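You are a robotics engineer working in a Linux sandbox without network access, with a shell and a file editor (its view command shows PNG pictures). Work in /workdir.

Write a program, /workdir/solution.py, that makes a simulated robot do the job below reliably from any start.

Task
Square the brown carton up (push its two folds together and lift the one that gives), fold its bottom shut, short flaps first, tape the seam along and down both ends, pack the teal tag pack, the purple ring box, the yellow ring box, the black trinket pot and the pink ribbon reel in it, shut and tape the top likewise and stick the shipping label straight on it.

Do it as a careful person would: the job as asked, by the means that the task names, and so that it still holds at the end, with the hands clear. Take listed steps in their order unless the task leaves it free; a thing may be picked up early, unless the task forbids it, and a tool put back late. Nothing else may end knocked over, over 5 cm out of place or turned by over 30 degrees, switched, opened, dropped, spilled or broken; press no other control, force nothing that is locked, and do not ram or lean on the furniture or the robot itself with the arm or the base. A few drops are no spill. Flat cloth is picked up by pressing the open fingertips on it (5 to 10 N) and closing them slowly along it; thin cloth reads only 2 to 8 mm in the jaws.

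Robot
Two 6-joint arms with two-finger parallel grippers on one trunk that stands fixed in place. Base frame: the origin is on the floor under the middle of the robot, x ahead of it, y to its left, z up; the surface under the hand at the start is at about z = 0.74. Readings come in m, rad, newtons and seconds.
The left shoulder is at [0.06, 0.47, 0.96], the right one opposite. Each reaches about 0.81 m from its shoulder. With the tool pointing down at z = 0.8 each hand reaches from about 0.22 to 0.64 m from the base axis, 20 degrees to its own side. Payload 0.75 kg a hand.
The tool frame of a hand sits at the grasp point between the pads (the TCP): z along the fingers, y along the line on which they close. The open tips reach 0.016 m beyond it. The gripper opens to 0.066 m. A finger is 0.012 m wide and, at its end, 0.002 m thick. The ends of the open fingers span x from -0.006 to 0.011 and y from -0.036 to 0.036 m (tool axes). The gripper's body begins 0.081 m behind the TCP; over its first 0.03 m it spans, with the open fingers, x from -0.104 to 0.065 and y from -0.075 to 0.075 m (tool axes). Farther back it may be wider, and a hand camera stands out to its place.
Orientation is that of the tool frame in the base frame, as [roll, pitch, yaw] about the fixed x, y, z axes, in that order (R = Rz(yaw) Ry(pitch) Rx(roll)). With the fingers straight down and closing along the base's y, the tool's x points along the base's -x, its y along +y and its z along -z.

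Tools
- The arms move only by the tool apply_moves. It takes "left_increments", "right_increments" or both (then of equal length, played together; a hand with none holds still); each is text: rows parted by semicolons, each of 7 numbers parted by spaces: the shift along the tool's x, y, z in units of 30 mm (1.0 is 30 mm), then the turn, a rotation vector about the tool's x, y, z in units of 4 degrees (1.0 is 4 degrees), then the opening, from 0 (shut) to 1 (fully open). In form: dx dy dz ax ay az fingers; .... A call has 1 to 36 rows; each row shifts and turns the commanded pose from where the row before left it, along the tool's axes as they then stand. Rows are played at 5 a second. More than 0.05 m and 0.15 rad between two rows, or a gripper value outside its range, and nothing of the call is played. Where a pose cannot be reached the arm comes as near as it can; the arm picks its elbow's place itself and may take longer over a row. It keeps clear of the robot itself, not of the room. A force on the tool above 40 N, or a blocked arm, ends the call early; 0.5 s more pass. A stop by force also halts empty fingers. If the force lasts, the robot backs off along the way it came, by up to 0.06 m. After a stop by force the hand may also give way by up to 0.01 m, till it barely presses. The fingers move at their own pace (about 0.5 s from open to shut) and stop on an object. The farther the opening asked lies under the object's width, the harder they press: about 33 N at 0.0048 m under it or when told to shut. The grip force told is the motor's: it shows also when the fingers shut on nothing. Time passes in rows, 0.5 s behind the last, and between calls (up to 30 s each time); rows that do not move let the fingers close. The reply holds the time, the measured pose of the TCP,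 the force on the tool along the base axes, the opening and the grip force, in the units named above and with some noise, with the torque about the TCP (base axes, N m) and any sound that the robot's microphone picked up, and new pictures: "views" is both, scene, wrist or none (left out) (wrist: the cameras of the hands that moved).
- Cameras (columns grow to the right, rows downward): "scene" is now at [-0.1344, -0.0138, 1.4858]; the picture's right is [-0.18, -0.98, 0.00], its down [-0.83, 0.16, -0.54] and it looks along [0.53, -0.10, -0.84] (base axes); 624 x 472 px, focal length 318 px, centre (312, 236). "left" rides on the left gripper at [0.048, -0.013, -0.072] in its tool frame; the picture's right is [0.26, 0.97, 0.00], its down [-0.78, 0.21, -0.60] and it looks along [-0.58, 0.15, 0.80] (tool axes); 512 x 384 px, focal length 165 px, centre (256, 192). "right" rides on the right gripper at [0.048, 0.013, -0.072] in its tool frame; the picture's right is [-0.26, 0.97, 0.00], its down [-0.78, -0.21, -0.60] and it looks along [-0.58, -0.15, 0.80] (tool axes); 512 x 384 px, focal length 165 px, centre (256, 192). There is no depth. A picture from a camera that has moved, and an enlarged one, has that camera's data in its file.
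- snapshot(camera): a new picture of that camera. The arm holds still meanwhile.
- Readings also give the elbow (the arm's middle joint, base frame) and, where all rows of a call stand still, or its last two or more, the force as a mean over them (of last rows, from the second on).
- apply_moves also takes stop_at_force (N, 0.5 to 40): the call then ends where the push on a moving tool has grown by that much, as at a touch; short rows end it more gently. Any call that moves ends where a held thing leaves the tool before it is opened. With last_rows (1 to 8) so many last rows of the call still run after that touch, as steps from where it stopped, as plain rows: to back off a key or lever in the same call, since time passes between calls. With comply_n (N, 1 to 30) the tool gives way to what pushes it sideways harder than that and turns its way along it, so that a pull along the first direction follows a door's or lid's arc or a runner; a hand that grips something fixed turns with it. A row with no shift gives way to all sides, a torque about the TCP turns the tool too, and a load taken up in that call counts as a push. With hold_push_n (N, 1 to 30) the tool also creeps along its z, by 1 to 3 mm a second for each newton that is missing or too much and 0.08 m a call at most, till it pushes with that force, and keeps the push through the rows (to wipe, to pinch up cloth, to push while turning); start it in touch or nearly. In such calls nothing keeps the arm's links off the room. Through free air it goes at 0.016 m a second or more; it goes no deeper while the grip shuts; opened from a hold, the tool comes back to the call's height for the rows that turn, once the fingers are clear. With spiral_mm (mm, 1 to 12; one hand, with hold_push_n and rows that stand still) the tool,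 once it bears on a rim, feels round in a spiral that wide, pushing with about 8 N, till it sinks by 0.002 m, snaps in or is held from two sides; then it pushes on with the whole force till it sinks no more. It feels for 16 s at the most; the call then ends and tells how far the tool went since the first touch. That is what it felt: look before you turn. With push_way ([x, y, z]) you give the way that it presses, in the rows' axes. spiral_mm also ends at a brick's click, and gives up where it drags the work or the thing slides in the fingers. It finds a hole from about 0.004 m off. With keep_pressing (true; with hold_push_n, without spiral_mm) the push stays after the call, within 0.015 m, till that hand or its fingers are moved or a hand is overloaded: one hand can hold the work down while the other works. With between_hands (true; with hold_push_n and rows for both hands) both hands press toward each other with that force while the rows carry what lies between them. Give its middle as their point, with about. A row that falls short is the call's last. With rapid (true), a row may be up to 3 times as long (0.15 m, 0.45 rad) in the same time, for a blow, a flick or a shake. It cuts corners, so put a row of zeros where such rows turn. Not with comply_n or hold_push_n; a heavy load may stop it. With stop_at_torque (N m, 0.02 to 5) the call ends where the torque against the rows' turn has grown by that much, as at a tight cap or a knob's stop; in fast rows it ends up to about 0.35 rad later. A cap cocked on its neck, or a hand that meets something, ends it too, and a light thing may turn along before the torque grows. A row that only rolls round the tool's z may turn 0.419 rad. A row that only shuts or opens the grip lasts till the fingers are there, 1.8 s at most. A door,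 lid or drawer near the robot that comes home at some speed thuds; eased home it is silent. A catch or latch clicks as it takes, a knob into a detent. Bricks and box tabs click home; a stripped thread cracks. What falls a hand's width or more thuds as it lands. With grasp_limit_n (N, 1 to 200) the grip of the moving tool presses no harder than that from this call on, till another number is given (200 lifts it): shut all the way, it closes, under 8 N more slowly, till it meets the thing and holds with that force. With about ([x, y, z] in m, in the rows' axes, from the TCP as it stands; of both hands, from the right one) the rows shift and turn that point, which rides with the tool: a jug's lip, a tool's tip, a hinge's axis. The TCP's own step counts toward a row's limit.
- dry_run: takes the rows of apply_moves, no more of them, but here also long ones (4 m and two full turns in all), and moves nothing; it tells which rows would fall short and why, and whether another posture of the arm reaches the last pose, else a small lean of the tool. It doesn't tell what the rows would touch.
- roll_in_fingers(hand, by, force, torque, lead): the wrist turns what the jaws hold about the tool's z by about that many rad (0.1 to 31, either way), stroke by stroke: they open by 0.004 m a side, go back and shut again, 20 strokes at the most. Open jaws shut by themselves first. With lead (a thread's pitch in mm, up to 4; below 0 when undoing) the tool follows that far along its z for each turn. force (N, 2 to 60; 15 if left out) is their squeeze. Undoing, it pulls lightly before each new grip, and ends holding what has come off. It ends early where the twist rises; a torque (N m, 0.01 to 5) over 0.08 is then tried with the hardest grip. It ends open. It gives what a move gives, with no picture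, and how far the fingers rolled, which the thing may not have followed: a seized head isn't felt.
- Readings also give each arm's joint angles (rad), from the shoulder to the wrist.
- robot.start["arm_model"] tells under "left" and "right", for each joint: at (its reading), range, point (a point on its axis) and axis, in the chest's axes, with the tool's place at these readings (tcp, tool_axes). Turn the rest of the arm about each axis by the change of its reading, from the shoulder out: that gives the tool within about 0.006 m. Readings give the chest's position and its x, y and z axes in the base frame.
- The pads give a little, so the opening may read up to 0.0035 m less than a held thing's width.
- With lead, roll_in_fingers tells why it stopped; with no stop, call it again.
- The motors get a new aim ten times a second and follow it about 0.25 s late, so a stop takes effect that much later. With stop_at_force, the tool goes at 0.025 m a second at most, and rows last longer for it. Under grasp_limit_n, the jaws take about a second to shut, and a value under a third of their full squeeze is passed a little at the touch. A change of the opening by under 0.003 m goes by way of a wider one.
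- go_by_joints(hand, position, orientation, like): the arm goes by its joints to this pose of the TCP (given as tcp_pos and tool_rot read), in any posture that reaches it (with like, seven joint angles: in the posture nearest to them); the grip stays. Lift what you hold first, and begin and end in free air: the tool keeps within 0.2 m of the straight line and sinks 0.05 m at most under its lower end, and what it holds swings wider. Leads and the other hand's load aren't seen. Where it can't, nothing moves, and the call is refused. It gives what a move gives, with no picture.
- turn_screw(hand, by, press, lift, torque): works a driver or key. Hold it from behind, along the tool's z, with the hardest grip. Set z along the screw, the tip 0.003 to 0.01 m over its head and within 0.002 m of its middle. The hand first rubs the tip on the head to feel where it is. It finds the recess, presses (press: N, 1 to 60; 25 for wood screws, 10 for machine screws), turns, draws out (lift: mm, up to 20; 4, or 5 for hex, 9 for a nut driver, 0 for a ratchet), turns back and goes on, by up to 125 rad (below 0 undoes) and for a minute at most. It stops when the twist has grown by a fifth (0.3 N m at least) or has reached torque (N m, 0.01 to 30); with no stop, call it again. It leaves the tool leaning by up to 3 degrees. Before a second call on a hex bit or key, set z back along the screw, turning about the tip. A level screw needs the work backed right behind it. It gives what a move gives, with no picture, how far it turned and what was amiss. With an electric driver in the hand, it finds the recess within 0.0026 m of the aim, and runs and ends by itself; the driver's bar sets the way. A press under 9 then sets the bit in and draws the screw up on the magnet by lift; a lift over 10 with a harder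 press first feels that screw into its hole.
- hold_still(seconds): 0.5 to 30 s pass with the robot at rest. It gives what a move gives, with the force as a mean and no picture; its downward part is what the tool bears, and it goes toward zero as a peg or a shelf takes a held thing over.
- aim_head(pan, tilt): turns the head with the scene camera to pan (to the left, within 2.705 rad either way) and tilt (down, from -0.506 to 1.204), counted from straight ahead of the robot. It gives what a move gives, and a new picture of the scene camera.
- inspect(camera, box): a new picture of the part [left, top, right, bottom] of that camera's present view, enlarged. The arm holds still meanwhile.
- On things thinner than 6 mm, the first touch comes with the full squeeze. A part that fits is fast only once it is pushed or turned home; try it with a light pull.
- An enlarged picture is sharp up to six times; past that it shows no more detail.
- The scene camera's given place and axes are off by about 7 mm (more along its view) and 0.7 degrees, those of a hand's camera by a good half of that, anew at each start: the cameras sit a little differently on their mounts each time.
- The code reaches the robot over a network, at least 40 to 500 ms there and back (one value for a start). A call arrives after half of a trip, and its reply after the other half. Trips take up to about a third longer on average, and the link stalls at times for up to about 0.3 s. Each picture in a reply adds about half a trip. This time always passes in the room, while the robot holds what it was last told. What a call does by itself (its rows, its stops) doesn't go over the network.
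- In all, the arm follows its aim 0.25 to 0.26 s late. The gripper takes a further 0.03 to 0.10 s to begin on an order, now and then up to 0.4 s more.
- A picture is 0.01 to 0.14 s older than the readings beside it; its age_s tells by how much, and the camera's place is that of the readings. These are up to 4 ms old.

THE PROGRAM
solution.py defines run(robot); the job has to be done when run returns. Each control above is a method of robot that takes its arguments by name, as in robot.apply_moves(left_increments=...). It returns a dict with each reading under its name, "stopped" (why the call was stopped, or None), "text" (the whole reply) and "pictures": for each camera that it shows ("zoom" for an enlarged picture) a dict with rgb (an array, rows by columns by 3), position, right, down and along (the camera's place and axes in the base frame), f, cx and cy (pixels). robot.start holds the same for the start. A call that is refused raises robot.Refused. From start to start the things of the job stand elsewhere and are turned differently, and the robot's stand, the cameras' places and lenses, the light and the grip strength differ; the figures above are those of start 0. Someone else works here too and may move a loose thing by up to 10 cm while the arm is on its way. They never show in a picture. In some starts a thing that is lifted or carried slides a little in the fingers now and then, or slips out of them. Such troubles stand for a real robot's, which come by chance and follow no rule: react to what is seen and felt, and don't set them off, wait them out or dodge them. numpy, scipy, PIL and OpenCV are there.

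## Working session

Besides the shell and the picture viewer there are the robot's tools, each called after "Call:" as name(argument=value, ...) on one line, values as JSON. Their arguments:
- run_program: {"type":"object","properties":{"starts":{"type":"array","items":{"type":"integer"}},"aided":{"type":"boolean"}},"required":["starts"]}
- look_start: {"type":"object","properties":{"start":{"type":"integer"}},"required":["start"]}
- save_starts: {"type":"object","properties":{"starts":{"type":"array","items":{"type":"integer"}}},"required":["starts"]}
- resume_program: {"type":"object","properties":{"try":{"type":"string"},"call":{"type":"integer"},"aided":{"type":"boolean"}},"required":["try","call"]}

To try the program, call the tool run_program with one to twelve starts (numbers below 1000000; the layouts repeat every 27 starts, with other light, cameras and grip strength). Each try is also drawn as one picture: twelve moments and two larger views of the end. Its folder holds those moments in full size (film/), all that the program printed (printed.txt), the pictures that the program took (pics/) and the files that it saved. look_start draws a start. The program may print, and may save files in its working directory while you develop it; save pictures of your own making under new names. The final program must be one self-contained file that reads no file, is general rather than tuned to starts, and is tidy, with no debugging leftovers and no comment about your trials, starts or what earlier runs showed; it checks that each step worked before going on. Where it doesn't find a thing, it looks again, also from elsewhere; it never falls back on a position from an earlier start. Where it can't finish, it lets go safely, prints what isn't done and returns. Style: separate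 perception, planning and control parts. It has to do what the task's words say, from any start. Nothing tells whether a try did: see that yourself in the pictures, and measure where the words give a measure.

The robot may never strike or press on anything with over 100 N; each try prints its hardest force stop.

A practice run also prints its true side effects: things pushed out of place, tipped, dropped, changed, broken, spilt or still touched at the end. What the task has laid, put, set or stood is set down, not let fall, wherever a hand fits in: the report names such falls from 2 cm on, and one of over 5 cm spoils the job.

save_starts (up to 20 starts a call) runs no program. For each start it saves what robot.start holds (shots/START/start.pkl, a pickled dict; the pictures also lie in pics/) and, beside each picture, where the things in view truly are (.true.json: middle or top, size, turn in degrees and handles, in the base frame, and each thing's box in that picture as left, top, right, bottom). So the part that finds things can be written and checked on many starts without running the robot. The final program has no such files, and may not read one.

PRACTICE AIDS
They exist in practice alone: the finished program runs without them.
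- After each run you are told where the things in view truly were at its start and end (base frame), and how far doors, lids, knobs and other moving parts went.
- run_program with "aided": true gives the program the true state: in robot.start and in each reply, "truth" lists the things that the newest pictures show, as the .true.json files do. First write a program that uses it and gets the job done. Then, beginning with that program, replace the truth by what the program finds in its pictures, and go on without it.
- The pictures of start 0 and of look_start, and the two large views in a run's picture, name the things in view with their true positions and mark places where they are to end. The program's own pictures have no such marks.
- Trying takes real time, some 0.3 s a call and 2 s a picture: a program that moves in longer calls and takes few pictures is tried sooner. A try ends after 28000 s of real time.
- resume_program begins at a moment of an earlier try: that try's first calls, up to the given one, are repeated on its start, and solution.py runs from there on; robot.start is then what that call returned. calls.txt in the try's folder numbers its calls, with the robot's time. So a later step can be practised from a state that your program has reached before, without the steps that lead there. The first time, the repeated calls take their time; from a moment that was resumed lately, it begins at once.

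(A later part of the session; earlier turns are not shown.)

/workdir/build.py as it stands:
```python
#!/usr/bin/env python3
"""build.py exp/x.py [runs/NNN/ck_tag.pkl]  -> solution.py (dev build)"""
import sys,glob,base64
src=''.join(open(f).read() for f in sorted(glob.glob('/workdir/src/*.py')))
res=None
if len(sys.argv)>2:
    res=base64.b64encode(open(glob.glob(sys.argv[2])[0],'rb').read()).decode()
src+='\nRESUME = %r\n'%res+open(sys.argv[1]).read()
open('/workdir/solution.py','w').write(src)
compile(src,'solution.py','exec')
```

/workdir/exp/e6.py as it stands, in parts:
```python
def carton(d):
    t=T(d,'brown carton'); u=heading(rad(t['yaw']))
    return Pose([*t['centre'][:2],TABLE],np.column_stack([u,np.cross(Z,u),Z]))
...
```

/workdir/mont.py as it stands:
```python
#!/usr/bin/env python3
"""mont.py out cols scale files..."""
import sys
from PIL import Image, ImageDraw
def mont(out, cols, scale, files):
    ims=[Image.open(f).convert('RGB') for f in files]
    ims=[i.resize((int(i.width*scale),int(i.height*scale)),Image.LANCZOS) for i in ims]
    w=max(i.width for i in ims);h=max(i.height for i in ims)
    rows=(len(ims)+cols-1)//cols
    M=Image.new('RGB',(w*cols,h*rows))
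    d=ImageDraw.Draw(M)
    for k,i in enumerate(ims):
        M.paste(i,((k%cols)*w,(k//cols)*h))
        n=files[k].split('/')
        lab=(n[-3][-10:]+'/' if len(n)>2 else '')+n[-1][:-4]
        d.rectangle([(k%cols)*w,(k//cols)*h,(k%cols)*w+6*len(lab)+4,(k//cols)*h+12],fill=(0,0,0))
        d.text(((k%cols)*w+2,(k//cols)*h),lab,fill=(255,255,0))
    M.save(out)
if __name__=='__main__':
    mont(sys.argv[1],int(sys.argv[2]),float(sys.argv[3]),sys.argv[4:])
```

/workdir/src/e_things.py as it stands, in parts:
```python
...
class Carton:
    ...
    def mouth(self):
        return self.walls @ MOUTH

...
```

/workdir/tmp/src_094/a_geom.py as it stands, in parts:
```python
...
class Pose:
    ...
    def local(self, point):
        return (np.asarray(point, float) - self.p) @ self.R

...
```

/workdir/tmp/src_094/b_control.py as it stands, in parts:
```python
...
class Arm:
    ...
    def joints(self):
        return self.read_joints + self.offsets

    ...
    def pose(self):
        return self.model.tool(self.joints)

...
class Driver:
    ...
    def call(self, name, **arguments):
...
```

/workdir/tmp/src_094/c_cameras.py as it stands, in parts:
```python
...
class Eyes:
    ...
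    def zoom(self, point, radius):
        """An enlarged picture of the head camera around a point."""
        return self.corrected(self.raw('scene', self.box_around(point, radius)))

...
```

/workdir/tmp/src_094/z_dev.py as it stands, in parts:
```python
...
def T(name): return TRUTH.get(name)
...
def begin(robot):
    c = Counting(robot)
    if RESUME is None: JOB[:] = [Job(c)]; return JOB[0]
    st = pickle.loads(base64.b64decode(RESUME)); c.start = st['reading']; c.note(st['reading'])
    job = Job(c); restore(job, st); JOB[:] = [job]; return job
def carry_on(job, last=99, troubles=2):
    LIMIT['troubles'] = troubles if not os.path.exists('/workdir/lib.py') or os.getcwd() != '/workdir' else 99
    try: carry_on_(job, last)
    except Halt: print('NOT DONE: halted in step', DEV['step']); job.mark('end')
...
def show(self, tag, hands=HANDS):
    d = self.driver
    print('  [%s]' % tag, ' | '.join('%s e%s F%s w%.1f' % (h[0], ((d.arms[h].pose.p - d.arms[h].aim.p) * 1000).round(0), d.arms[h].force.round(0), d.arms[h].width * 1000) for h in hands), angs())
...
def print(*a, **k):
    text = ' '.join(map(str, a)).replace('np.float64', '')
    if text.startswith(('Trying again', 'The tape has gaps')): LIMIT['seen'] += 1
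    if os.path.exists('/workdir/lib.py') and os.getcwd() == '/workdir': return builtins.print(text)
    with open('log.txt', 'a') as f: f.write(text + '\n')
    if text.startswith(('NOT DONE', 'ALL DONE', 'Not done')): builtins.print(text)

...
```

```bash
cd /workdir && ./lg 094 73 | grep -B16 -A4 "MISS" | cut -c1-170; ./lg 094 72 | grep -B4 -A4 "MISS left 0.021" | cut -c1-170;  ./lg 094 70 | grep -B6 -A4 "Trying" | cut -c1-170; ./lg 094 57 | grep -B6 -A4 "Trying" | cut -c1-170
```

```text
  SEE upright 0.368 -0.255 -0 sh93 fl [-60 -25 -53 -38] q0.52 | err [4. 3. 2.] btf=-55 ltf=-28 bw=93 lw=87 bbf=90 lbf=90 rtf=-34
  pinch [2.3, 2.5]
== step 11 call 480 t 1078 
  SEE upright 0.380 -0.096 -0 sh93 fl [-61 -26 -63 -35] q0.59 | err [1. 5. 2.] btf=-53 bw=93 ltf=-28
  [creased] l e[-4. -6.  6.] F[-1.  4.  3.] w0.0 | r e[ 5. -0.  9.] F[-6. -4.  9.] w0.0 rtf=117 ltf=120 lw=88 rw=88 lbf=90 rbf=90 bw=92 fbf=90
== step 11 call 489 t 1114 
  SEE upright 0.379 -0.095 -2 sh92 fl [-60  72 -62  69] q0.67 | err [1. 5. 2.] btf=-53 bw=92
  [wedged] r e[-5. -4. -9.] F[ 1. -0.  1.] w47.0 bw=92 bbf=90 ftf=-56 btf=-53 ltf=102 rtf=94 fbf=90 lbf=90
  [closed 40] l e[ 1.  2. -3.] F[-5.  8.  4.] w66.1 ftf=38 bw=92 bbf=90 ltf=107 btf=-53 rtf=88 lbf=90 fbf=90
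  [closed 62] l e[ 2.  3. -2.] F[-5. 10.  5.] w66.1 ftf=59 bw=92 bbf=90 ltf=104 btf=-53 rtf=87 lbf=90 fbf=90
  [closed 82] l e[3. 2. 4.] F[-6. 10.  6.] w66.1 ftf=77 bw=92 bbf=90 ltf=105 btf=-53 rtf=88 lbf=90 fbf=90
  [closed 90] l e[ 1. -2.  2.] F[-1.  2. 18.] w66.1 ftf=90 bw=92 bbf=90 ltf=104 btf=-53 rtf=90 fbf=90 lbf=90
  [closed 40] r e[ 5. -5. -5.] F[-3. -6.  2.] w65.7 ftf=90 btf=49 ltf=90 rtf=90 bw=92 fbf=90 lw=88 lbf=90
  [closed 62] r e[ 6. -6. -3.] F[-3. -6.  5.] w65.7 ftf=90 btf=69 ltf=90 rtf=90 bw=92 fbf=90 bbf=90 lw=88
  [closed 82] r e[ 4. -1.  1.] F[-1. -1.  2.] w65.6 ftf=90 btf=84 rtf=90 ltf=90 bw=92 fbf=90 bbf=90 rw=88
  [closed 90] r e[ 4. -1.  1.] F[-1. -2. 12.] w65.6 ftf=90 btf=90 rtf=90 ltf=90 bw=92 fbf=90 bbf=90 rw=88
  MISS left 0.023 [ 0.2998 -0.0882  0.9255] [ 0.3103 -0.0733  0.9111]
  [straddled] l e[ 6. -0. -2.] F[ 2. -1. 21.] w66.0 ltf=90 lw=87 ftf=90 btf=90 lbf=90 bw=93 fbf=90 bbf=90
  SEE upright 0.379 -0.093 -5 sh91 fl [90 95 90 95] q0.00 | err [1. 5. 2.] ltf=90 lw=87 ftf=90 btf=90 lbf=90 bw=93 fbf=90 bbf=90
  tape [ 0.527 -0.419  0.74 ] 0 q0.57 c0.41 
  tape [ 0.522 -0.414  0.74 ] 1 q0.56 c0.27 err [3. 8.]
  shipping [0.642 0.074 0.815] 6 q0.69 c0.47 err [-7. -3.]
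  tape [ 0.508 -0.53   0.74 ] -3 q0.54 c0.36 err [-9.  4.]
== step 2 call 37 t 31 
  SEE lying 0.420 -0.149 -93 sh2 fl [ 0  0  0 -1] q0.65 | err [-7. -1. -0.] bw=178
  MISS left 0.021 [ 0.4225 -0.0883  0.8064] [ 0.411  -0.0845  0.7897]
  [dragged] l e[-2. -4. -2.] F[-2.  2. 10.] w0.0 | r e[ 1. -6. -3.] F[5. 2. 3.] w0.1 lw=2 bw=178
== step 2 call 51 t 63 
  SEE lying 0.444 -0.140 -88 sh2 fl [0 0 0 0] q0.58 | err [-6. -1. -0.] lw=2 bw=178
  pin -0.025 48 1
  pinch [8.8, 2.7]
== step 2 call 132 t 231 
  SEE upended 0.360 -0.080 0 sh91 fl [  3   2 -60 -15] q0.65 | err [-2.  0. -0.] bbf=-54 bw=90
== step 3 call 133 t 231 
  SEE upended 0.360 -0.080 0 sh90 fl [  3   2 -64 -15] q0.64 | err [-2.  1. -0.] bbf=-54 bw=90
  pinch [0.0, 2.2]
Trying again, as a flap is not in the fingers.
== step 3 call 142 t 250 
  SEE upended 0.356 -0.066 -1 sh89 fl [  4   2 -66 -16] q0.64 | err [-1.  1. -0.] bbf=-54 bw=91
  pinch [0.1, 0.0]
Trying again, as a flap is not in the fingers.
== step 3 call 151 t 268 
  SEE upended 0.361 -0.021 -2 sh90 fl [-39   1 -60 -15] q0.65 | err [-1.  1. -0.] bbf=-54
  pinch [2.4, 2.2]
== step 3 call 164 t 290 
--
  [closed 82] l e[3. 2. 7.] F[-4.  8.  6.] w66.1 fbf=78 bw=93 lbf=105 rbf=96 bbf=-53 btf=4 lw=87 rw=87
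  [closed 90] l e[ 2. -1.  4.] F[-2.  3. 16.] w66.0 fbf=91 bw=93 lbf=105 rbf=96 bbf=-53 btf=4 lw=87 rw=87
  [closed 40] r e[ 4. -3.  1.] F[-5. -5.  2.] w65.7 bbf=33 fbf=90 rbf=90 lbf=90 bw=93 rw=87 lw=87 ftf=13
  [closed 62] r e[ 5. -1.  2.] F[-4. -5.  5.] w65.7 bbf=58 fbf=90 rbf=90 lbf=90 bw=93 rw=87 lw=87 ftf=15
  [closed 82] r e[6. 1. 6.] F[-4. -3.  6.] w65.6 bbf=79 fbf=90 rbf=90 lbf=90 bw=93 rw=87 lw=87 ftf=15
  [closed 90] r e[ 9.  1. 12.] F[-3. -7. 26.] w65.6 bbf=80 fbf=90 rbf=90 lbf=90 bw=93 rw=87 lw=87 ftf=17
Trying again, as the right flap does not go down.
== step 3 call 197 t 375 
  SEE upended 0.363 -0.102 -7 sh87 fl [50 77 35 89] q0.61 | err [-2. -0. -0.] bbf=35 bw=92 rbf=88
  [closed 40] l e[ 2.  1. -2.] F[-4.  4.  1.] w66.0 fbf=53 lbf=89 rbf=88 bbf=35 lw=88 rw=88 bw=92 ftf=5
  [closed 62] l e[4. 1. 0.] F[-3.  4.  2.] w66.0 fbf=65 lbf=89 rbf=88 bbf=34 lw=88 bw=92 rw=88 ftf=4
== step 3 call 135 t 268 
  SEE upended 0.362 -0.093 0 sh88 fl [-37   2 -56 -15] q0.58 | err [ 5. -9. -8.] bbf=-53 bw=90
  [creased] l e[-3. -6.  7.] F[ 1. -1.  6.] w0.1 | r e[ 9.  0. 12.] F[2. 1. 4.] w0.0 rbf=125 lbf=111 rw=89 lw=89 bw=91 fbf=-37 bbf=-52
== step 3 call 145 t 304 
  SEE upended 0.373 -0.090 -1 sh88 fl [  1  74 -55  64] q0.69 | err [-0. -6. -0.] bbf=-52 bw=92 rbf=73
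  pinch [0.0, 2.6]
Trying again, as a flap is not in the fingers.
== step 3 call 154 t 324 
  SEE upended 0.372 -0.089 -1 sh87 fl [-38  74 -56  64] q0.70 | err [ 0. -6. -0.] bbf=-53 bw=93 rbf=73
  [wedged] r e[ -4.  -2. -10.] F[-0. -0.  2.] w45.6 bw=91 fbf=-37 rbf=112 bbf=-53 lbf=93 rw=89 lw=89
  [closed 40] l e[13.  7.  0.] F[-3.  7.  3.] w65.9 fbf=28 bw=92 rbf=110 bbf=-53 lbf=93 rw=88 lw=88
--
  [closed 40] r e[ 1. -1. -0.] F[-5. -5.  2.] w66.0 bbf=34 fbf=90 lbf=90 rbf=90 bw=92 lw=88 rw=88 ftf=15
  [closed 62] r e[1. 0. 4.] F[-6. -4.  5.] w66.0 bbf=54 fbf=90 lbf=90 rbf=90 bw=92 lw=88 rw=88 ftf=18
  [closed 82] r e[0. 1. 6.] F[-4. -2.  6.] w66.0 bbf=76 fbf=90 lbf=90 bw=92 rbf=90 lw=88 rw=88 ftf=18
  [closed 90] r e[ 4. -0.  2.] F[-3. -2. 14.] w65.6 bbf=90 fbf=90 bw=92 lbf=90 rbf=90 lw=88 rw=88 btf=-4
  [straddled] l e[-0.  1. -4.] F[-0.  2. 24.] w65.9 rbf=90 rw=88 bbf=90 fbf=90 bw=92 lbf=90 ftf=15
  SEE upended 0.372 -0.082 2 sh89 fl [90 95 90 95] q0.00 | err [-3. -6.  2.] rbf=90 rw=88 bbf=90 fbf=90 bw=92 lbf=90 ftf=15
Trying again, as the far end is out of the tape gun's reach.
== step 3 call 188 t 407 
  SEE upended 0.370 -0.082 3 sh89 fl [50 89 51 89] q0.65 | err [ 1. -7. -0.] bw=91 bbf=50
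== step 3 call 200 t 434 
  SEE upended 0.365 -0.106 -1 sh89 fl [50 75 50 88] q0.66 | err [-0. -6. -0.] bw=91 bbf=50 rbf=87 rw=89
```

```bash
cd /workdir && ./lg 094 70 | grep -v TEXT | sed -n 10,36p | cut -c1-170; cat > exp/x.py <<'EOF'
def run(robot):
    job = begin(robot); d = job.driver; call = d.call
    def call2(n, **k):
        r = call(n, **k)
        if n in ('apply_moves', 'go_by_joints'):
            job.show('#%d %s' % (DEV['n'], n[:3])); c = T('brown carton') or {}
            print('      ', c.get('centre'), c.get('yaw'), c.get('tilt'), 'L', job.carton.mouth.local(d.left.pose.p).round(3), d.left.joints.round(2), d.left.posture.round(2))
            if DEV['k'] < 999:
                cv2.imwrite('z%04d.jpg' % DEV['n'], job.eyes.zoom(job.carton.mouth.p + 0.05 * Z, 0.2).rgb[..., ::-1])
        return r
    d.call = call2
    carry_on(job, 3, troubles=1)
EOF
./build.py exp/x.py runs/094_start70/ck_0133.pkl
```

```text
  shipping [0.729 0.001 0.815] 49 q0.21 c0.21 err [  89. -118.]
  shipping [ 0.65  -0.019  0.815] 2 q0.33 c0.15 err [  10. -138.]
  tape [ 0.516 -0.53   0.74 ] -6 q0.54 c0.42 err [ 1. -0.]
== step 2 call 37 t 27 
  SEE lying 0.453 -0.201 -97 sh3 fl [0 0 0 0] q0.67 | err [-1.  1. -0.] bw=178
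  [dragged] r e[-2.  5.  1.] F[-7.  0. 20.] w0.1 bw=178 lw=2
== step 2 call 50 t 53 
  SEE lying 0.439 -0.128 -99 sh3 fl [0 0 0 0] q0.63 | err [-1.  1. -0.] bw=178 lw=2
  [dragged] l e[5. 4. 2.] F[-4.  6. 10.] w0.2 | r e[-1.  4. -1.] F[5. 4. 6.] w0.1 lw=2 bw=178
== step 2 call 62 t 73 
  SEE lying 0.447 -0.127 -92 sh3 fl [0 0 0 0] q0.62 | err [-3.  2. -0.] lw=2 bw=178
  pin -0.025 48 1
  [under 0] r e[-10.   3.  -1.] F[-12.  -6.   7.] w65.7 lw=2 bw=178
  [under 0.0015] r e[-4.  1. -2.] F[-3. -3.  2.] w65.7 lw=2 bw=178
== step 2 call 81 t 119 
  SEE lying 0.451 -0.126 -93 sh3 fl [  0   0   0 -19] q0.63 | err [-3.  2. -0.] lw=2 lbf=-21 bw=178
  [under] r e[ 1. -7. -2.] F[-1. -4.  1.] w65.7 lbf=-19 bw=178 lw=2
  [lifted] l e[-1. -2.  0.] F[-5.  7. 22.] w0.3 | r e[-1. -5. -3.] F[-1. -2. -4.] w65.7 lbf=-7 bw=130 lw=50
== step 2 call 94 t 142 
  SEE lying 0.458 -0.131 -95 sh16 fl [0 0 0 0] q0.63 | err [-2.  1. -0.] lbf=-10 bw=165 lw=15
== step 2 call 103 t 161 
  SEE lying 0.460 -0.143 -93 sh31 fl [ 0  0  0 -9] q0.62 | err [-2.  0. -0.] lw=30 lbf=-10 bw=150
  pinch [2.5]
  [hanging] r e[ 1. -3. -4.] F[ 4.  3. -0.] w2.4 bw=139 lbf=-10 lw=41
  SEE upended 0.407 -0.093 -1 sh40 fl [  1   3  -5 -16] q0.56 | err [ 5.  1. -9.] bbf=-2 bw=141 rw=39 lbf=-10
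  pinch [8.8, 2.7]
== step 2 call 132 t 231 
```

Call:
resume_program(try="094_start70", call=133, aided=true)

```text
start 70: the program ran to its end; ended at 250 s after 16 calls; force stops 0; side effects: none; picture: runs/096_start70/film.png
truly, at the start (base frame, m): brown carton middle [0.454, -0.202, 0.742], turned -97.0 degrees; teal tag pack middle [0.49, 0.112, 0.76], turned -90.0 degrees; brown carton inside top [0.415, -0.197, 0.818], turned -97.0 degrees; purple ring box middle [0.319, 0.162, 0.768], turned -90.0 degrees; yellow ring box middle [0.319, 0.062, 0.768], turned -90.0 degrees; black trinket pot middle [0.406, 0.162, 0.771], turned -90.0 degrees; pink ribbon reel middle [0.406, 0.062, 0.761], turned -90.0 degrees; shipping label middle [0.64, 0.119, 0.815], turned -99.0 degrees; brown carton left bottom flap middle [0.379, -0.157, 0.748], turned to 0.0 degrees (shut 90.0, open 0.0); brown carton front bottom flap middle [0.371, -0.192, 0.742], turned to 0.0 degrees (shut 90.0, open 0.0); brown carton left wall middle [0.458, -0.167, 0.748], turned to 2.0 degrees (shut 90.0, open 0.0); brown carton back bottom flap middle [0.353, -0.34, 0.751], turned to 0.0 degrees (shut 90.0, open 0.0); black work board middle [0.404, 0.112, 0.744], turned -90.0 degrees; brown carton back wall middle [0.436, -0.351, 0.751], turned to 178.0 degrees (shut 90.0, open 0.0); brown carton left top flap middle [0.538, -0.177, 0.748], turned to 0.0 degrees (shut 90.0, open 0.0); brown carton front top flap middle [0.537, -0.212, 0.742], turned to 0.0 degrees (shut 90.0, open 0.0)
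truly, at the end (base frame, m): brown carton middle [0.362, 0.009, 0.861], turned 178.0 degrees; teal tag pack middle [0.49, 0.112, 0.76], turned -90.0 degrees; brown carton inside top [0.359, -0.067, 0.901], turned 178.0 degrees; purple ring box middle [0.319, 0.162, 0.768], turned -90.0 degrees; yellow ring box middle [0.319, 0.062, 0.768], turned -90.0 degrees; black trinket pot middle [0.406, 0.162, 0.771], turned -90.0 degrees; pink ribbon reel middle [0.406, 0.062, 0.761], turned -90.0 degrees; shipping label middle [0.64, 0.119, 0.815], turned -99.0 degrees; brown carton back bottom flap middle [0.353, -0.175, 0.93], turned to -53.5 degrees (shut 90.0, open 0.0); red tape gun middle [0.478, -0.534, 0.769], turned -6.0 degrees; brown carton back wall middle [0.354, -0.144, 0.861], turned to 91.2 degrees (shut 90.0, open 0.0)
truly, parts that move: brown carton left bottom flap turns from 90 (shut) to 0 (open) degrees: 0 at the start, -45 to 0 on the way, -9.8 at the end; brown carton front bottom flap turns from 90 (shut) to 0 (open) degrees: 0 at the start, -69.4 to 0.1 on the way, -47.5 at the end; brown carton left wall turns from 90 (shut) to 0 (open) degrees: 2 at the start, 2 to 135 on the way, 89.8 at the end; brown carton back bottom flap turns from 90 (shut) to 0 (open) degrees: 0 at the start, -97.2 to 0 on the way, -53.5 at the end; brown carton back wall turns from 90 (shut) to 0 (open) degrees: 178 at the start, 45 to 178 on the way, 91.2 at the end; brown carton left top flap turns from 90 (shut) to 0 (open) degrees: 0 at the start, -1.4 to 0 on the way, -1.2 at the end; brown carton front top flap turns from 90 (shut) to 0 (open) degrees: 0 at the start, 0 to 2.5 on the way, 1.6 at the end; brown carton back top flap turns from 90 (shut) to 0 (open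) degrees: 0 at the start, -6.2 to 2.7 on the way, 0.2 at the end
NOT DONE: halted in step 3
```

```bash
cd /workdir && ./lg 096 70 | grep -v TEXT | cut -c1-190; ./mont.py tmp/m.png 4 0.6 runs/096_start70/z*.jpg
```

```text
== step 3 call 133 t 231 
  SEE upended 0.360 -0.080 0 sh90 fl [  3   2 -62 -15] q0.65 | err [-2.  1. -0.] bbf=-54 bw=90
  [#135 app] l e[ 1.  4. -7.] F[-2.  4. -1.] w49.5 | r e[ 1.  0. -5.] F[ 2. -0.  1.] w50.4 bbf=-54 fbf=-36 bw=90 lbf=-10 rw=90 lw=90
  [#138 app] l e[ 0.  1. -2.] F[2. 0. 1.] w49.5 | r e[-1. -0. -1.] F[2. 0. 1.] w50.4 bbf=-54 fbf=-36 bw=90 lbf=-10 rw=90 lw=90
  [#140 app] l e[-0. -2. -0.] F[-0. -2.  4.] w49.2 | r e[ 0. -1.  0.] F[-3. -2.  1.] w50.4 bbf=-54 fbf=-44 bw=90 rw=90 lbf=-10 lw=90
  [#142 app] l e[-1. -1. -2.] F[ 2. -5.  1.] w0.0 | r e[1. 2. 3.] F[-1.  2.  1.] w2.5 bbf=-65 fbf=-40 bw=90 rw=90 lbf=-10
  pinch [0.0, 2.5]
Trying again, as a flap is not in the fingers.
  [#144 app] l e[-1. -2. -1.] F[ 2. -5. -1.] w34.5 | r e[-0.  4.  4.] F[-0.  3. -0.] w2.5 bbf=-66 fbf=-52 bw=91 rw=89 lbf=-10
  [#146 app] l e[-0. -1. -1.] F[ 2. -4.  0.] w34.8 | r e[-0.  4.  5.] F[ 0.  1. -0.] w35.6 bbf=-57 fbf=-48 bw=91 rw=89 lbf=-10
  [#148 app] l e[-3. -2. -3.] F[2. 0. 1.] w34.8 | r e[-3.  2.  1.] F[-1.  0. -2.] w35.1 bbf=-54 bw=91
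NOT DONE: halted in step 3
== step 3 call 149 t 250 end
```

View /workdir/tmp/m.png

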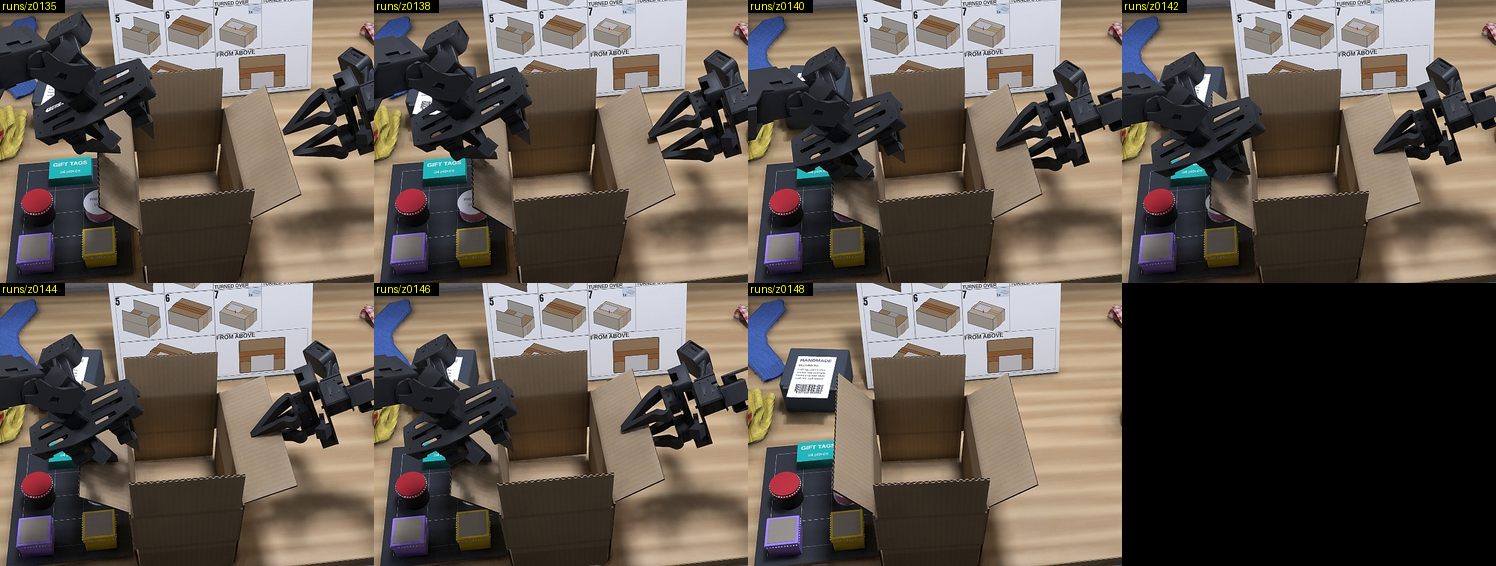

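```bash
cd /workdir && cat src/d_edges.py; ./mont.py tmp/m.png 3 0.9 runs/094_start70/v0134_*.jpg runs/094_start70/v0143_*.jpg runs/094_start57/v0146_*.jpg
```

```text
# ======================================================================================
# Perception: laying wire figures of things on the edges in a picture
# ======================================================================================

class Figure:
    """Lines to be seen (pairs of ends), and the panels (corner and two sides) that may hide them."""

    def __init__(self, lines=(), panels=()):
        self.lines, self.panels = np.reshape(lines, (-1, 2, 3)), np.reshape(panels, (-1, 3, 3))

    def __add__(self, other):
        return Figure(np.r_[self.lines, other.lines], np.r_[self.panels, other.panels])

    def placed(self, frame):
        return Figure(frame.at(self.lines), self.panels @ frame.R.T + np.outer((1, 0, 0), frame.p))

    @classmethod
    def panel(cls, corner, a, b, sides=4):
        ends = [corner, corner + b, corner + a + b, corner + a, corner]
        return cls(list(zip(ends, ends[1:]))[:sides], [corner, a, b])

    @classmethod
    def oblong(cls, length, width, height):
        return cls(cls.panel(vec(-length / 2, -width / 2, height), length * X, width * Y).lines)

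    @classmethod
    def block(cls, low, high):
        sides, figure = np.diag(high - low), cls()
        for k in range(3):
            a, b = sides[k - 1], sides[k - 2]
            figure += cls.panel(low, a, b, sides=0) + cls.panel(high, -a, -b, sides=0)
            figure += cls([(corner, corner + sides[k]) for corner in (low, low + a, low + b, low + a + b)])
        return figure

    @classmethod
    def loop(cls, corners):
        return cls(list(zip(corners, np.roll(corners, -1, 0))))

    @classmethod
    def ring(cls, centre, radius):
        return cls.loop([centre + radius * heading(rad(angle)) for angle in range(0, 360, 15)])

    @classmethod
    def drum(cls, centre, radius, half):
        low, high = cls.ring(centre - half * Z, radius), cls.ring(centre + half * Z, radius)
        return low + high + cls(panels=[(a, b - a, 2 * half * Z) for a, b in low.lines])

    def stations(self, spacing):
        """Evenly spread places on the lines, as (line, share of its length)."""
        counts = np.maximum(1, np.round(np.linalg.norm(self.lines[:, 1] - self.lines[:, 0], axis=1) / spacing))
        return np.repeat(np.arange(len(counts)), counts.astype(int)), np.concatenate([(np.arange(n) + 0.5) / n for n in counts])

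    def points(self, stations):
        line, share = stations
        return self.lines[line, 0] + share[:, None] * (self.lines[line, 1] - self.lines[line, 0])

    def hides(self, points, eye):
        corner, a, b = self.panels.transpose(1, 0, 2)
        normal = np.cross(a, b)
        normal /= np.linalg.norm(normal, axis=1, keepdims=True)
        front, behind = ((eye - corner) * normal).sum(1), ((corner - points[:, None]) * normal).sum(2)
        through = (front * behind > 0) & (np.abs(behind) > 0.0025)
        hit = eye + (points - eye)[:, None] * (front / np.where(through, front + behind, 1))[..., None] - corner
        for side in (a, b):
            through &= np.abs((hit * side).sum(2) / (side * side).sum(1) - 0.5) < 0.51
        return through.any(1)

    def distance(self, points):
        """How near the points come to the panels."""
        corner, a, b = self.panels.transpose(1, 0, 2)
        off = points[:, None] - corner
        for side in (a, b):
            off = off - side * np.clip((off * side).sum(2) / (side * side).sum(1), 0, 1)[..., None]
        return np.linalg.norm(off, axis=2).min()


class Edges:
    """How plainly (0 to 1) a picture shows a straight edge, by direction and pixel."""

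    WAYS, FAINT, CHANCE = 12, 0.07, 0.25

    def __init__(self, picture, unknown=None):
        self.picture = picture
        logs = cv2.GaussianBlur(np.log(picture.rgb.astype(np.float32) + 15), (0, 0), 0.8)
        right, down = cv2.Sobel(logs, -1, 1, 0, scale=0.35), cv2.Sobel(logs, -1, 0, 1, scale=0.35)
        steps = []
        for angle in np.arange(self.WAYS) * math.pi / self.WAYS:
            run = np.round(5 * heading(angle)[:2]).astype(int)
            line = cv2.line(np.zeros((11, 11), np.float32), 5 - run, 5 + run, 1)
            step = cv2.filter2D(down * math.cos(angle) - right * math.sin(angle), -1, line / line.sum())
            steps.append(cv2.transform(step * step, np.ones((1, 3), np.float32)))
        peak = cv2.dilate(np.max(steps, 0), np.ones((3, 3))) + 1e-9
        self.sharp = np.square(steps) / (peak * (peak + self.FAINT ** 2))
        self.known = np.ones(self.sharp.shape, bool) & (True if unknown is None else ~unknown)

    def spread(self, pixels):
        """The map with each edge widened by so many pixels a side, less what chance gives."""
        size = 2 * round(pixels) + 1
        return self.known * np.array([cv2.blur(cv2.dilate(way, np.ones((size, size))), (size, size)) - self.CHANCE
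                                      for way in self.sharp])

    def read(self, table, x, y, tangents):
        """The table's values at the pixels, for edges in these directions; nought outside the picture."""
        way = np.round(np.arctan2(tangents[..., 1], tangents[..., 0]) * self.WAYS / math.pi).astype(int) % self.WAYS
        height, width = self.known.shape[1:]
        inside = (x >= 0) & (x < width) & (y >= 0) & (y < height)
        return np.take(table, ((way * height + y.astype(int)) * width + x.astype(int)) * inside) * inside


class Match:
    """The values for which a shape (a function from values to a Figure) lies best on a picture's edges."""

    STEP, SPACING = 0.005, 0.007

    def __init__(self, edges, shape, guess, doubt):
        self.edges, self.picture, self.shape = edges, edges.picture, shape
        self.guess, self.doubt = np.array(guess, float), np.array(doubt, float)
        self.values = self.guess.copy()
        figure = shape(self.guess)
        self.stations = figure.stations(self.SPACING)
        self.scale = self.picture.f / self.picture.pose.local(figure.lines.mean((0, 1)))[2]
        self.size = np.linalg.norm(np.ptp(figure.lines.reshape(-1, 3), axis=0)) / 2
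        self.wide = edges.spread(0.6 * self.STEP * self.scale)
        self.quality = self.score = 0.0

    def view(self, values):
        """The figure's points, their lines' directions in the picture, and how much each point counts.

        Points that fall together in the picture share one count.
        """
        figure = self.shape(values)
        points, ends = figure.points(self.stations), figure.lines[self.stations[0]]
        run = self.picture.pixels(ends[:, 1]) - self.picture.pixels(ends[:, 0])
        tangents = run / (np.linalg.norm(run, axis=1, keepdims=True) + 1e-9)
        seen = ~figure.hides(points, self.picture.pose.p)
        pixels = self.picture.pixels(points[seen]) / (self.SPACING * self.scale)
        pairs = spatial.cKDTree(np.c_[pixels, 2 * tangents[seen] ** 2]).query_pairs(0.7, output_type='ndarray')
        weight = np.zeros(len(points))
        weight[seen] = 1 / (1 + np.bincount(pairs.ravel(), minlength=seen.sum()))
        return points, tangents, weight

    def rough(self, values):
        points, tangents, weight = self.view(values)
        return (self.edges.read(self.wide, *self.picture.pixels(points).T, tangents) - Edges.CHANCE) @ weight

    def places(self, reach, swing, count):
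        """The best few values that differ from the guess by a level shift and a turn (the first three values)."""
        steps = np.arange(-round(reach / self.STEP), round(reach / self.STEP) + 1) * self.STEP
        shifts = np.stack(np.meshgrid(steps, steps, [0], indexing='ij'), -1) @ self.picture.pose.R
        turns = np.linspace(-swing, swing, 1 + 2 * math.ceil(swing / min(0.2, 2 * self.STEP / self.size)))
        scores = []
        for angle in turns:
            points, tangents, weight = self.view(self.guess + angle * np.eye(len(self.guess))[2])
            used = np.flatnonzero(weight)[::1 + np.count_nonzero(weight) // 200]
            local = self.picture.pose.local(points[used]).T.astype(np.float32)[:, None, None]
            x, y, z = local + np.moveaxis(shifts, -1, 0).astype(np.float32)
            z = np.maximum(z, 0.01)
            x, y = (float(centre) + float(self.picture.f) * side / z for centre, side in zip(self.picture.centre, (x, y)))
            scores.append(self.edges.read(self.wide, x, y, tangents[used]) @ weight[used] * weight.sum() / weight[used].sum())
        scores = np.array(scores)
        peaks = np.argwhere(scores == ndimage.maximum_filter(scores, 5))
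        best = peaks[np.argsort(-scores[tuple(peaks.T)])[:count]]
        return [np.r_[self.guess[:3] + (steps[i], steps[j], turns[k]), self.guess[3:]] for k, i, j in best
                if scores.max() - scores[k, i, j] <= 0.25 * abs(scores.max())]

    def scan(self, values, index, options):
        """The values with one of them set to the best of its options."""
        trials = np.tile(values, (len(options), 1))
        trials[:, index] = options
        offs = (options - self.guess[index]) / self.doubt[index]
        return trials[np.argmax([self.rough(trial) for trial in trials] - 0.6 * offs ** 2)]

    def refine(self, values):
        """Draw the lines onto the nearest edges, looking less and less far to their sides."""
        sides = np.arange(-12, 12.1, 0.5)
        for window in np.geomspace(max(2.0, self.STEP * self.scale), 1.5, 12):
            points, tangents, weight = self.view(values)
            pixels, normals = self.picture.pixels(points), tangents[:, ::-1] * (-1, 1)
            weight = weight * self.edges.read(self.edges.known, *pixels.T, tangents)
            found = self.edges.read(self.edges.sharp, *(pixels.T[..., None] + normals.T[..., None] * sides), tangents[:, None])
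            pull = found * np.exp(-0.5 * (sides / window) ** 2)
            miss = pull @ sides / (pull.sum(1) + 1e-6)
            trust = np.sqrt(weight * pull.max(1)) / (2 * window)
            slopes = np.transpose([((self.picture.pixels(self.shape(values + step).points(self.stations)) - pixels) * normals).sum(1)
                                   for step in 1e-3 * np.diag(self.doubt)]) / 1e-3
            change = np.linalg.lstsq(np.r_[slopes * trust[:, None], np.eye(len(values))],
                                     np.r_[1.3 * miss * trust, (self.guess - values) / self.doubt], rcond=None)[0]
            values = values + change * self.doubt
        plain = (found * np.exp(-0.5 * (sides / max(2.0, 0.002 * self.scale)) ** 2)).max(1)
        return values, (plain - Edges.CHANCE) @ weight, plain @ weight / (weight.sum() + 10)

    def solve(self, starts=None, scanned=None):
        """Refine from each start, trying the options in {index: options} on the way, and keep the best."""
        results = []
        for values in [self.guess] if starts is None else starts:
            for _ in range(2 if scanned else 1):
                for index, options in (scanned or {}).items():
                    values = self.scan(values, index, options)
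                values, score, quality = self.refine(values)
            results.append((values, score, quality))
        self.values, self.score, self.quality = max(results, key=lambda result: result[1])
        return self
```

View /workdir/tmp/m.png

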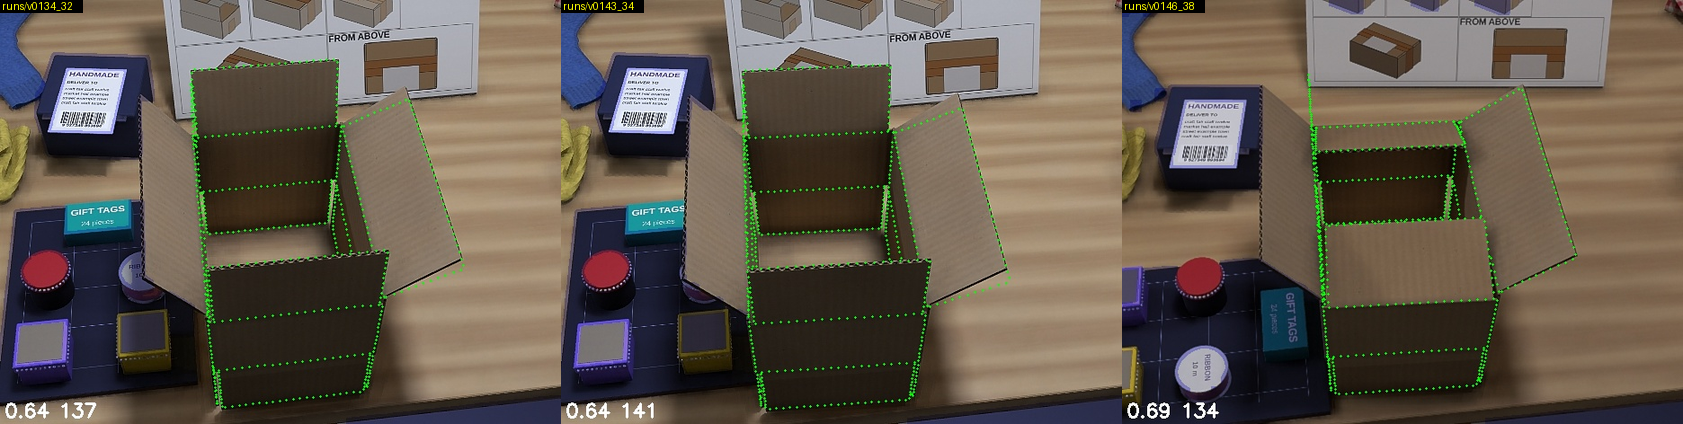

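```bash
cd /workdir && cat src/c_cameras.py; cat lib.py
```

```text
# ======================================================================================
# Perception: pictures, and the calibration of cameras and joints against one another
# ======================================================================================

class Picture:
    """An image with the pose (x right, y down, z along) and lens of the camera that took it."""

    def __init__(self, rgb, pose, f, centre, gains=None):
        self.rgb, self.pose, self.f, self.centre, self.gains = rgb, pose, f, np.array(centre, float), gains

    @classmethod
    def given(cls, data):
        axes = Rotation.from_matrix(np.column_stack([data['right'], data['down'], data['along']]))
        return cls(np.asarray(data['rgb']), Pose(data['position'], axes.as_matrix()), data['f'],
                   (data['cx'], data['cy']))

    def pixels(self, points):
        """Where the points show; far outside the image for those behind the camera."""
        local = self.pose.local(points)
        return self.centre + self.f * local[..., :2] / np.maximum(local[..., 2:], 1e-3)

    def shows(self, points, border=2):
        pixels = self.pixels(points)
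        return np.all((pixels > border) & (pixels < np.array(self.rgb.shape[1::-1]) - border), -1)

    def sample(self, points):
        """Colours at an image-shaped array of points."""
        pixels = np.clip(self.pixels(points) - 0.5, -10, 5000).astype(np.float32)
        return cv2.remap(self.rgb, pixels[..., 0], pixels[..., 1], cv2.INTER_LINEAR, borderMode=cv2.BORDER_REPLICATE)


def grid(frame, xs, ys, step):
    """Points on a frame's x-y plane: x along the columns, y down the rows."""
    x, y = np.meshgrid(np.arange(*xs, step), np.arange(*ys, step))
    return frame.at(np.stack([x, y, np.zeros_like(x)], -1))


class Features:
    """SIFT features of a picture, taken after warping it onto a plane so that all views look alike."""

    STEP = 0.0012

    def __init__(self, picture, points):
        grey = cv2.cvtColor(picture.sample(points), cv2.COLOR_RGB2GRAY)
        keys, codes = cv2.SIFT_create(600, contrastThreshold=0.02).detectAndCompute(
            grey, picture.shows(points, 4).astype(np.uint8))
        small = [i for i, key in enumerate(keys) if key.size < 14]
        self.spots = np.array([keys[i].pt for i in small], np.float32).reshape(-1, 2)
        self.angles = np.array([keys[i].angle for i in small])
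        self.sizes = np.array([keys[i].size for i in small])
        if small:
            self.codes = np.sqrt(codes[small] / codes[small].sum(1, keepdims=True))
            places = points[0, 0] + self.spots @ np.array([points[0, 1] - points[0, 0], points[1, 0] - points[0, 0]])
            self.flat = (picture.pixels(places) - picture.centre) / picture.f

    def matches(self, other, slack):
        """Index pairs of features that look alike and agree with one plane to within `slack`."""
        if min(len(self.spots), len(other.spots)) < 8:
            return []
        unlike = 2 - 2 * self.codes @ other.codes.T
        i, j = np.nonzero(unlike < 0.32)
        fits = ((np.linalg.norm(self.spots[i] - other.spots[j], axis=1) < 0.09 / self.STEP)
                & (np.abs(wrap(self.angles[i] - other.angles[j], 360)) < 25)
                & (np.abs(np.log(self.sizes[i] / other.sizes[j])) < 0.4))
        table = np.full(unlike.shape, 4, np.float32)
        table[i[fits], j[fits]] = unlike[i[fits], j[fits]]
        i, j = np.arange(len(table)), table.argmin(1)
        best, second = np.partition(table, 1, axis=1)[:, :2].T
        clear = (table.argmin(0)[j] == i) & (best < 0.16) & (best < 0.5 * second)
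        i, j = i[clear], j[clear]
        if len(i) < 8:
            return []
        agree = cv2.findHomography(self.spots[i], other.spots[j], cv2.RANSAC, slack / self.STEP)[1]
        return list(zip(i[agree[:, 0] > 0], j[agree[:, 0] > 0])) if agree is not None and agree.sum() >= 7 else []


def feature_tracks(pictures):
    """Sightings of points common to several pictures: (picture index, track index, ray slopes)."""
    upright = Pose((0.63, 0, TABLE), tool_axes(vec(0.87, 0, -0.5), vec(-0.5, 0, -0.87)))
    level = Pose((0, 0, TABLE + 0.015), tool_axes(-Z, -X))
    planes = [(grid(upright, (-0.25, 0.5), (-0.42, 0.06), Features.STEP), 0.003),
              (grid(level, (-0.38, 0.6), (-0.72, -0.2), Features.STEP), 0.01)]
    sightings, links = {}, []
    for plane, (points, slack) in enumerate(planes):
        found = [Features(picture, points) for picture in pictures]
        for a, b in zip(*np.triu_indices(len(found), 1)):
            for pair in found[a].matches(found[b], slack):
                keys = [(view, plane, *found[view].flat[k].round(5)) for view, k in zip((a, b), pair)]
                links.append([sightings.setdefault(key, len(sightings)) for key in keys])
    if not links:
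        raise Trouble('the cameras see nothing in common')
    graph = sparse.coo_matrix((np.ones(len(links)), np.transpose(links)), shape=(len(sightings),) * 2)
    track = sparse.csgraph.connected_components(graph, directed=False)[1]
    table = np.array(list(sightings))
    view = table[:, 0].astype(int)
    length = np.bincount(track)
    distinct = np.bincount(np.unique(np.c_[track, view], axis=0)[:, 0])
    keep = ((length >= 3) & (length == distinct))[track]
    return view[keep], np.unique(track[keep], return_inverse=True)[1], table[keep, 2:]


class Calibration:
    """Joint offsets and camera mounts, found by making the rays of all cameras meet."""

    SPREAD = np.r_[np.tile([0.03] * 6 + [0.004] * 3 + [0.008] * 3, 2), [0.007] * 3, [0.012] * 3]

    def __init__(self):
        self.values = np.zeros(len(self.SPREAD))
        self.views = []  # (camera, its pose as given, joint readings)
        self.tracks = None
        self.touches = {}  # hand: (joint readings, a point of the tool, its true height)

    def offsets(self, hand):
        return self.values[12 * HANDS.index(hand):][:6]

    def true_pose(self, camera, given, read_joints):
        """Where a camera truly stood that was reported at `given`."""
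        if camera == 'scene':
            return given @ nudge(self.values[24:])
        model = ARMS[camera]
        mount = model.tool(read_joints).inv() @ given @ nudge(self.values[12 * HANDS.index(camera) + 6:])
        return model.tool(read_joints + self.offsets(camera)) @ mount

    def misses(self, weight):
        """By what angle each ray misses the point where the rays of its track come nearest."""
        view, track, flat = self.tracks
        poses = [self.true_pose(*shot) for shot in self.views]
        origin = np.array([pose.p for pose in poses])[view]
        ray = np.einsum('nij,nj->ni', np.array([pose.R for pose in poses])[view], np.c_[flat, np.ones(len(flat))])
        ray /= np.linalg.norm(ray, axis=1, keepdims=True)
        across = (np.eye(3) - ray[:, :, None] * ray[:, None, :]) * weight[:, None, None]
        gather = sparse.csr_matrix((np.ones(len(track)), (track, np.arange(len(track)))))
        normal = (gather @ across.reshape(-1, 9)).reshape(-1, 3, 3) + 1e-6 * np.eye(3)
        pull = gather @ np.einsum('nij,nj->ni', across, origin) + 1e-6 * vec(0.6, 0, 0.8)
        seen = np.linalg.solve(normal, pull[..., None])[track, :, 0] - origin
        return np.cross(ray, seen) / np.linalg.norm(seen, axis=1, keepdims=True)

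    def fit(self):
        """Fit the values to the tracks and touches. Returns their doubt (m) at the tools."""
        def costs(values):
            self.values = values
            heights = [(ARMS[hand].tool(joints + self.offsets(hand)).at(point)[2] - height) / 0.001
                       for hand, (joints, point, height) in self.touches.items()]
            return np.r_[(self.misses(weight) * np.sqrt(weight)[:, None]).ravel() / 0.004, heights, values / self.SPREAD]

        weight, values = np.ones(len(self.tracks[0])), self.values
        for _ in range(10):
            now = costs(values)
            slopes = np.transpose([(costs(values + step) - now) / 1e-6 for step in 1e-6 * np.eye(len(values))])
            self.values = values = values - np.linalg.lstsq(slopes, now, rcond=None)[0]
            miss = np.linalg.norm(self.misses(weight), axis=1)
            weight = 1 / (1 + (miss / (2 * np.median(miss))) ** 2)
        spread = np.sqrt(np.diag(np.linalg.inv(slopes.T @ slopes)))
        print('calibration', len(miss), np.bincount(self.tracks[0]), round(np.median(miss), 4), (0.4 * spread[[0, 1, 2, 12, 13, 14]].max() * 1000).round(1))  # DEV
        return 0.4 * spread[[0, 1, 2, 12, 13, 14]].max() + np.median(miss)


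class Eyes:
    """Takes pictures whose camera poses are the true ones."""

    TABLE_COLOUR = vec(190, 150, 110)

    def __init__(self, driver):
        self.driver = driver
        self.calibration = Calibration()
        self.gains = {}  # for each camera, what gives the table its usual colour
        self.head = None

    def aim_head(self, pan, tilt):
        self.head = Picture.given(self.driver.call('aim_head', pan=pan, tilt=tilt)['pictures']['scene'])

    def raw(self, camera, box=None):
        """A shot as the robot reports it: (camera, picture, joint readings)."""
        if box is None:
            data = self.driver.call('snapshot', camera=camera)['pictures'][camera]
        else:
            data = self.driver.call('inspect', camera=camera, box=box)['pictures']['zoom']
        joints = self.driver.arms[camera].read_joints if camera in HANDS else None
        return camera, Picture.given(data), joints

    def corrected(self, shot):
        camera, picture, joints = shot
        return Picture(picture.rgb, self.calibration.true_pose(camera, picture.pose, joints), picture.f,
                       picture.centre, self.gains.get(camera))

    def look(self, camera):
        return self.corrected(self.raw(camera))

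    def box_around(self, point, radius):
        """The part of the head camera's view that holds a ball, shaped like the whole view."""
        head = self.corrected(('scene', self.head, None))
        size = np.array(head.rgb.shape[1::-1])
        half = np.minimum(size / size[1] * head.f * radius / head.pose.local(point)[2], size / 2)
        middle = np.clip(head.pixels(point), half, size - half)
        return [int(round(v)) for v in (*(middle - half), *(middle + half))]

    def zoom(self, point, radius):
        """An enlarged picture of the head camera around a point."""
        return self.corrected(self.raw('scene', self.box_around(point, radius)))

    def learn(self, shots):
        """Calibrate by shots of the same things from many places. Returns the doubt (m) that is left."""
        self.calibration.views = [(camera, picture.pose, joints) for camera, picture, joints in shots]
        self.calibration.tracks = feature_tracks([picture for _, picture, _ in shots])
        table = grid(level(0, 0, 0), (0.3, 0.6), (-0.6, 0), 0.004)
        for name in ('scene', *HANDS):
            colours = np.concatenate([picture.sample(table)[picture.shows(table)] for camera, picture, _ in shots if camera == name])
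            self.gains[name] = self.TABLE_COLOUR / np.median(colours[colours[:, 0] > 1.2 * colours[:, 2]], 0)
        return self.refit()

    def refit(self):
        doubt = self.calibration.fit()
        for hand, arm in self.driver.arms.items():
            arm.set_offsets(self.calibration.offsets(hand))
        return doubt


import glob as _g
for _f in sorted(_g.glob('/workdir/src/*.py')): exec(compile(open(_f).read(),_f,'exec'))
```

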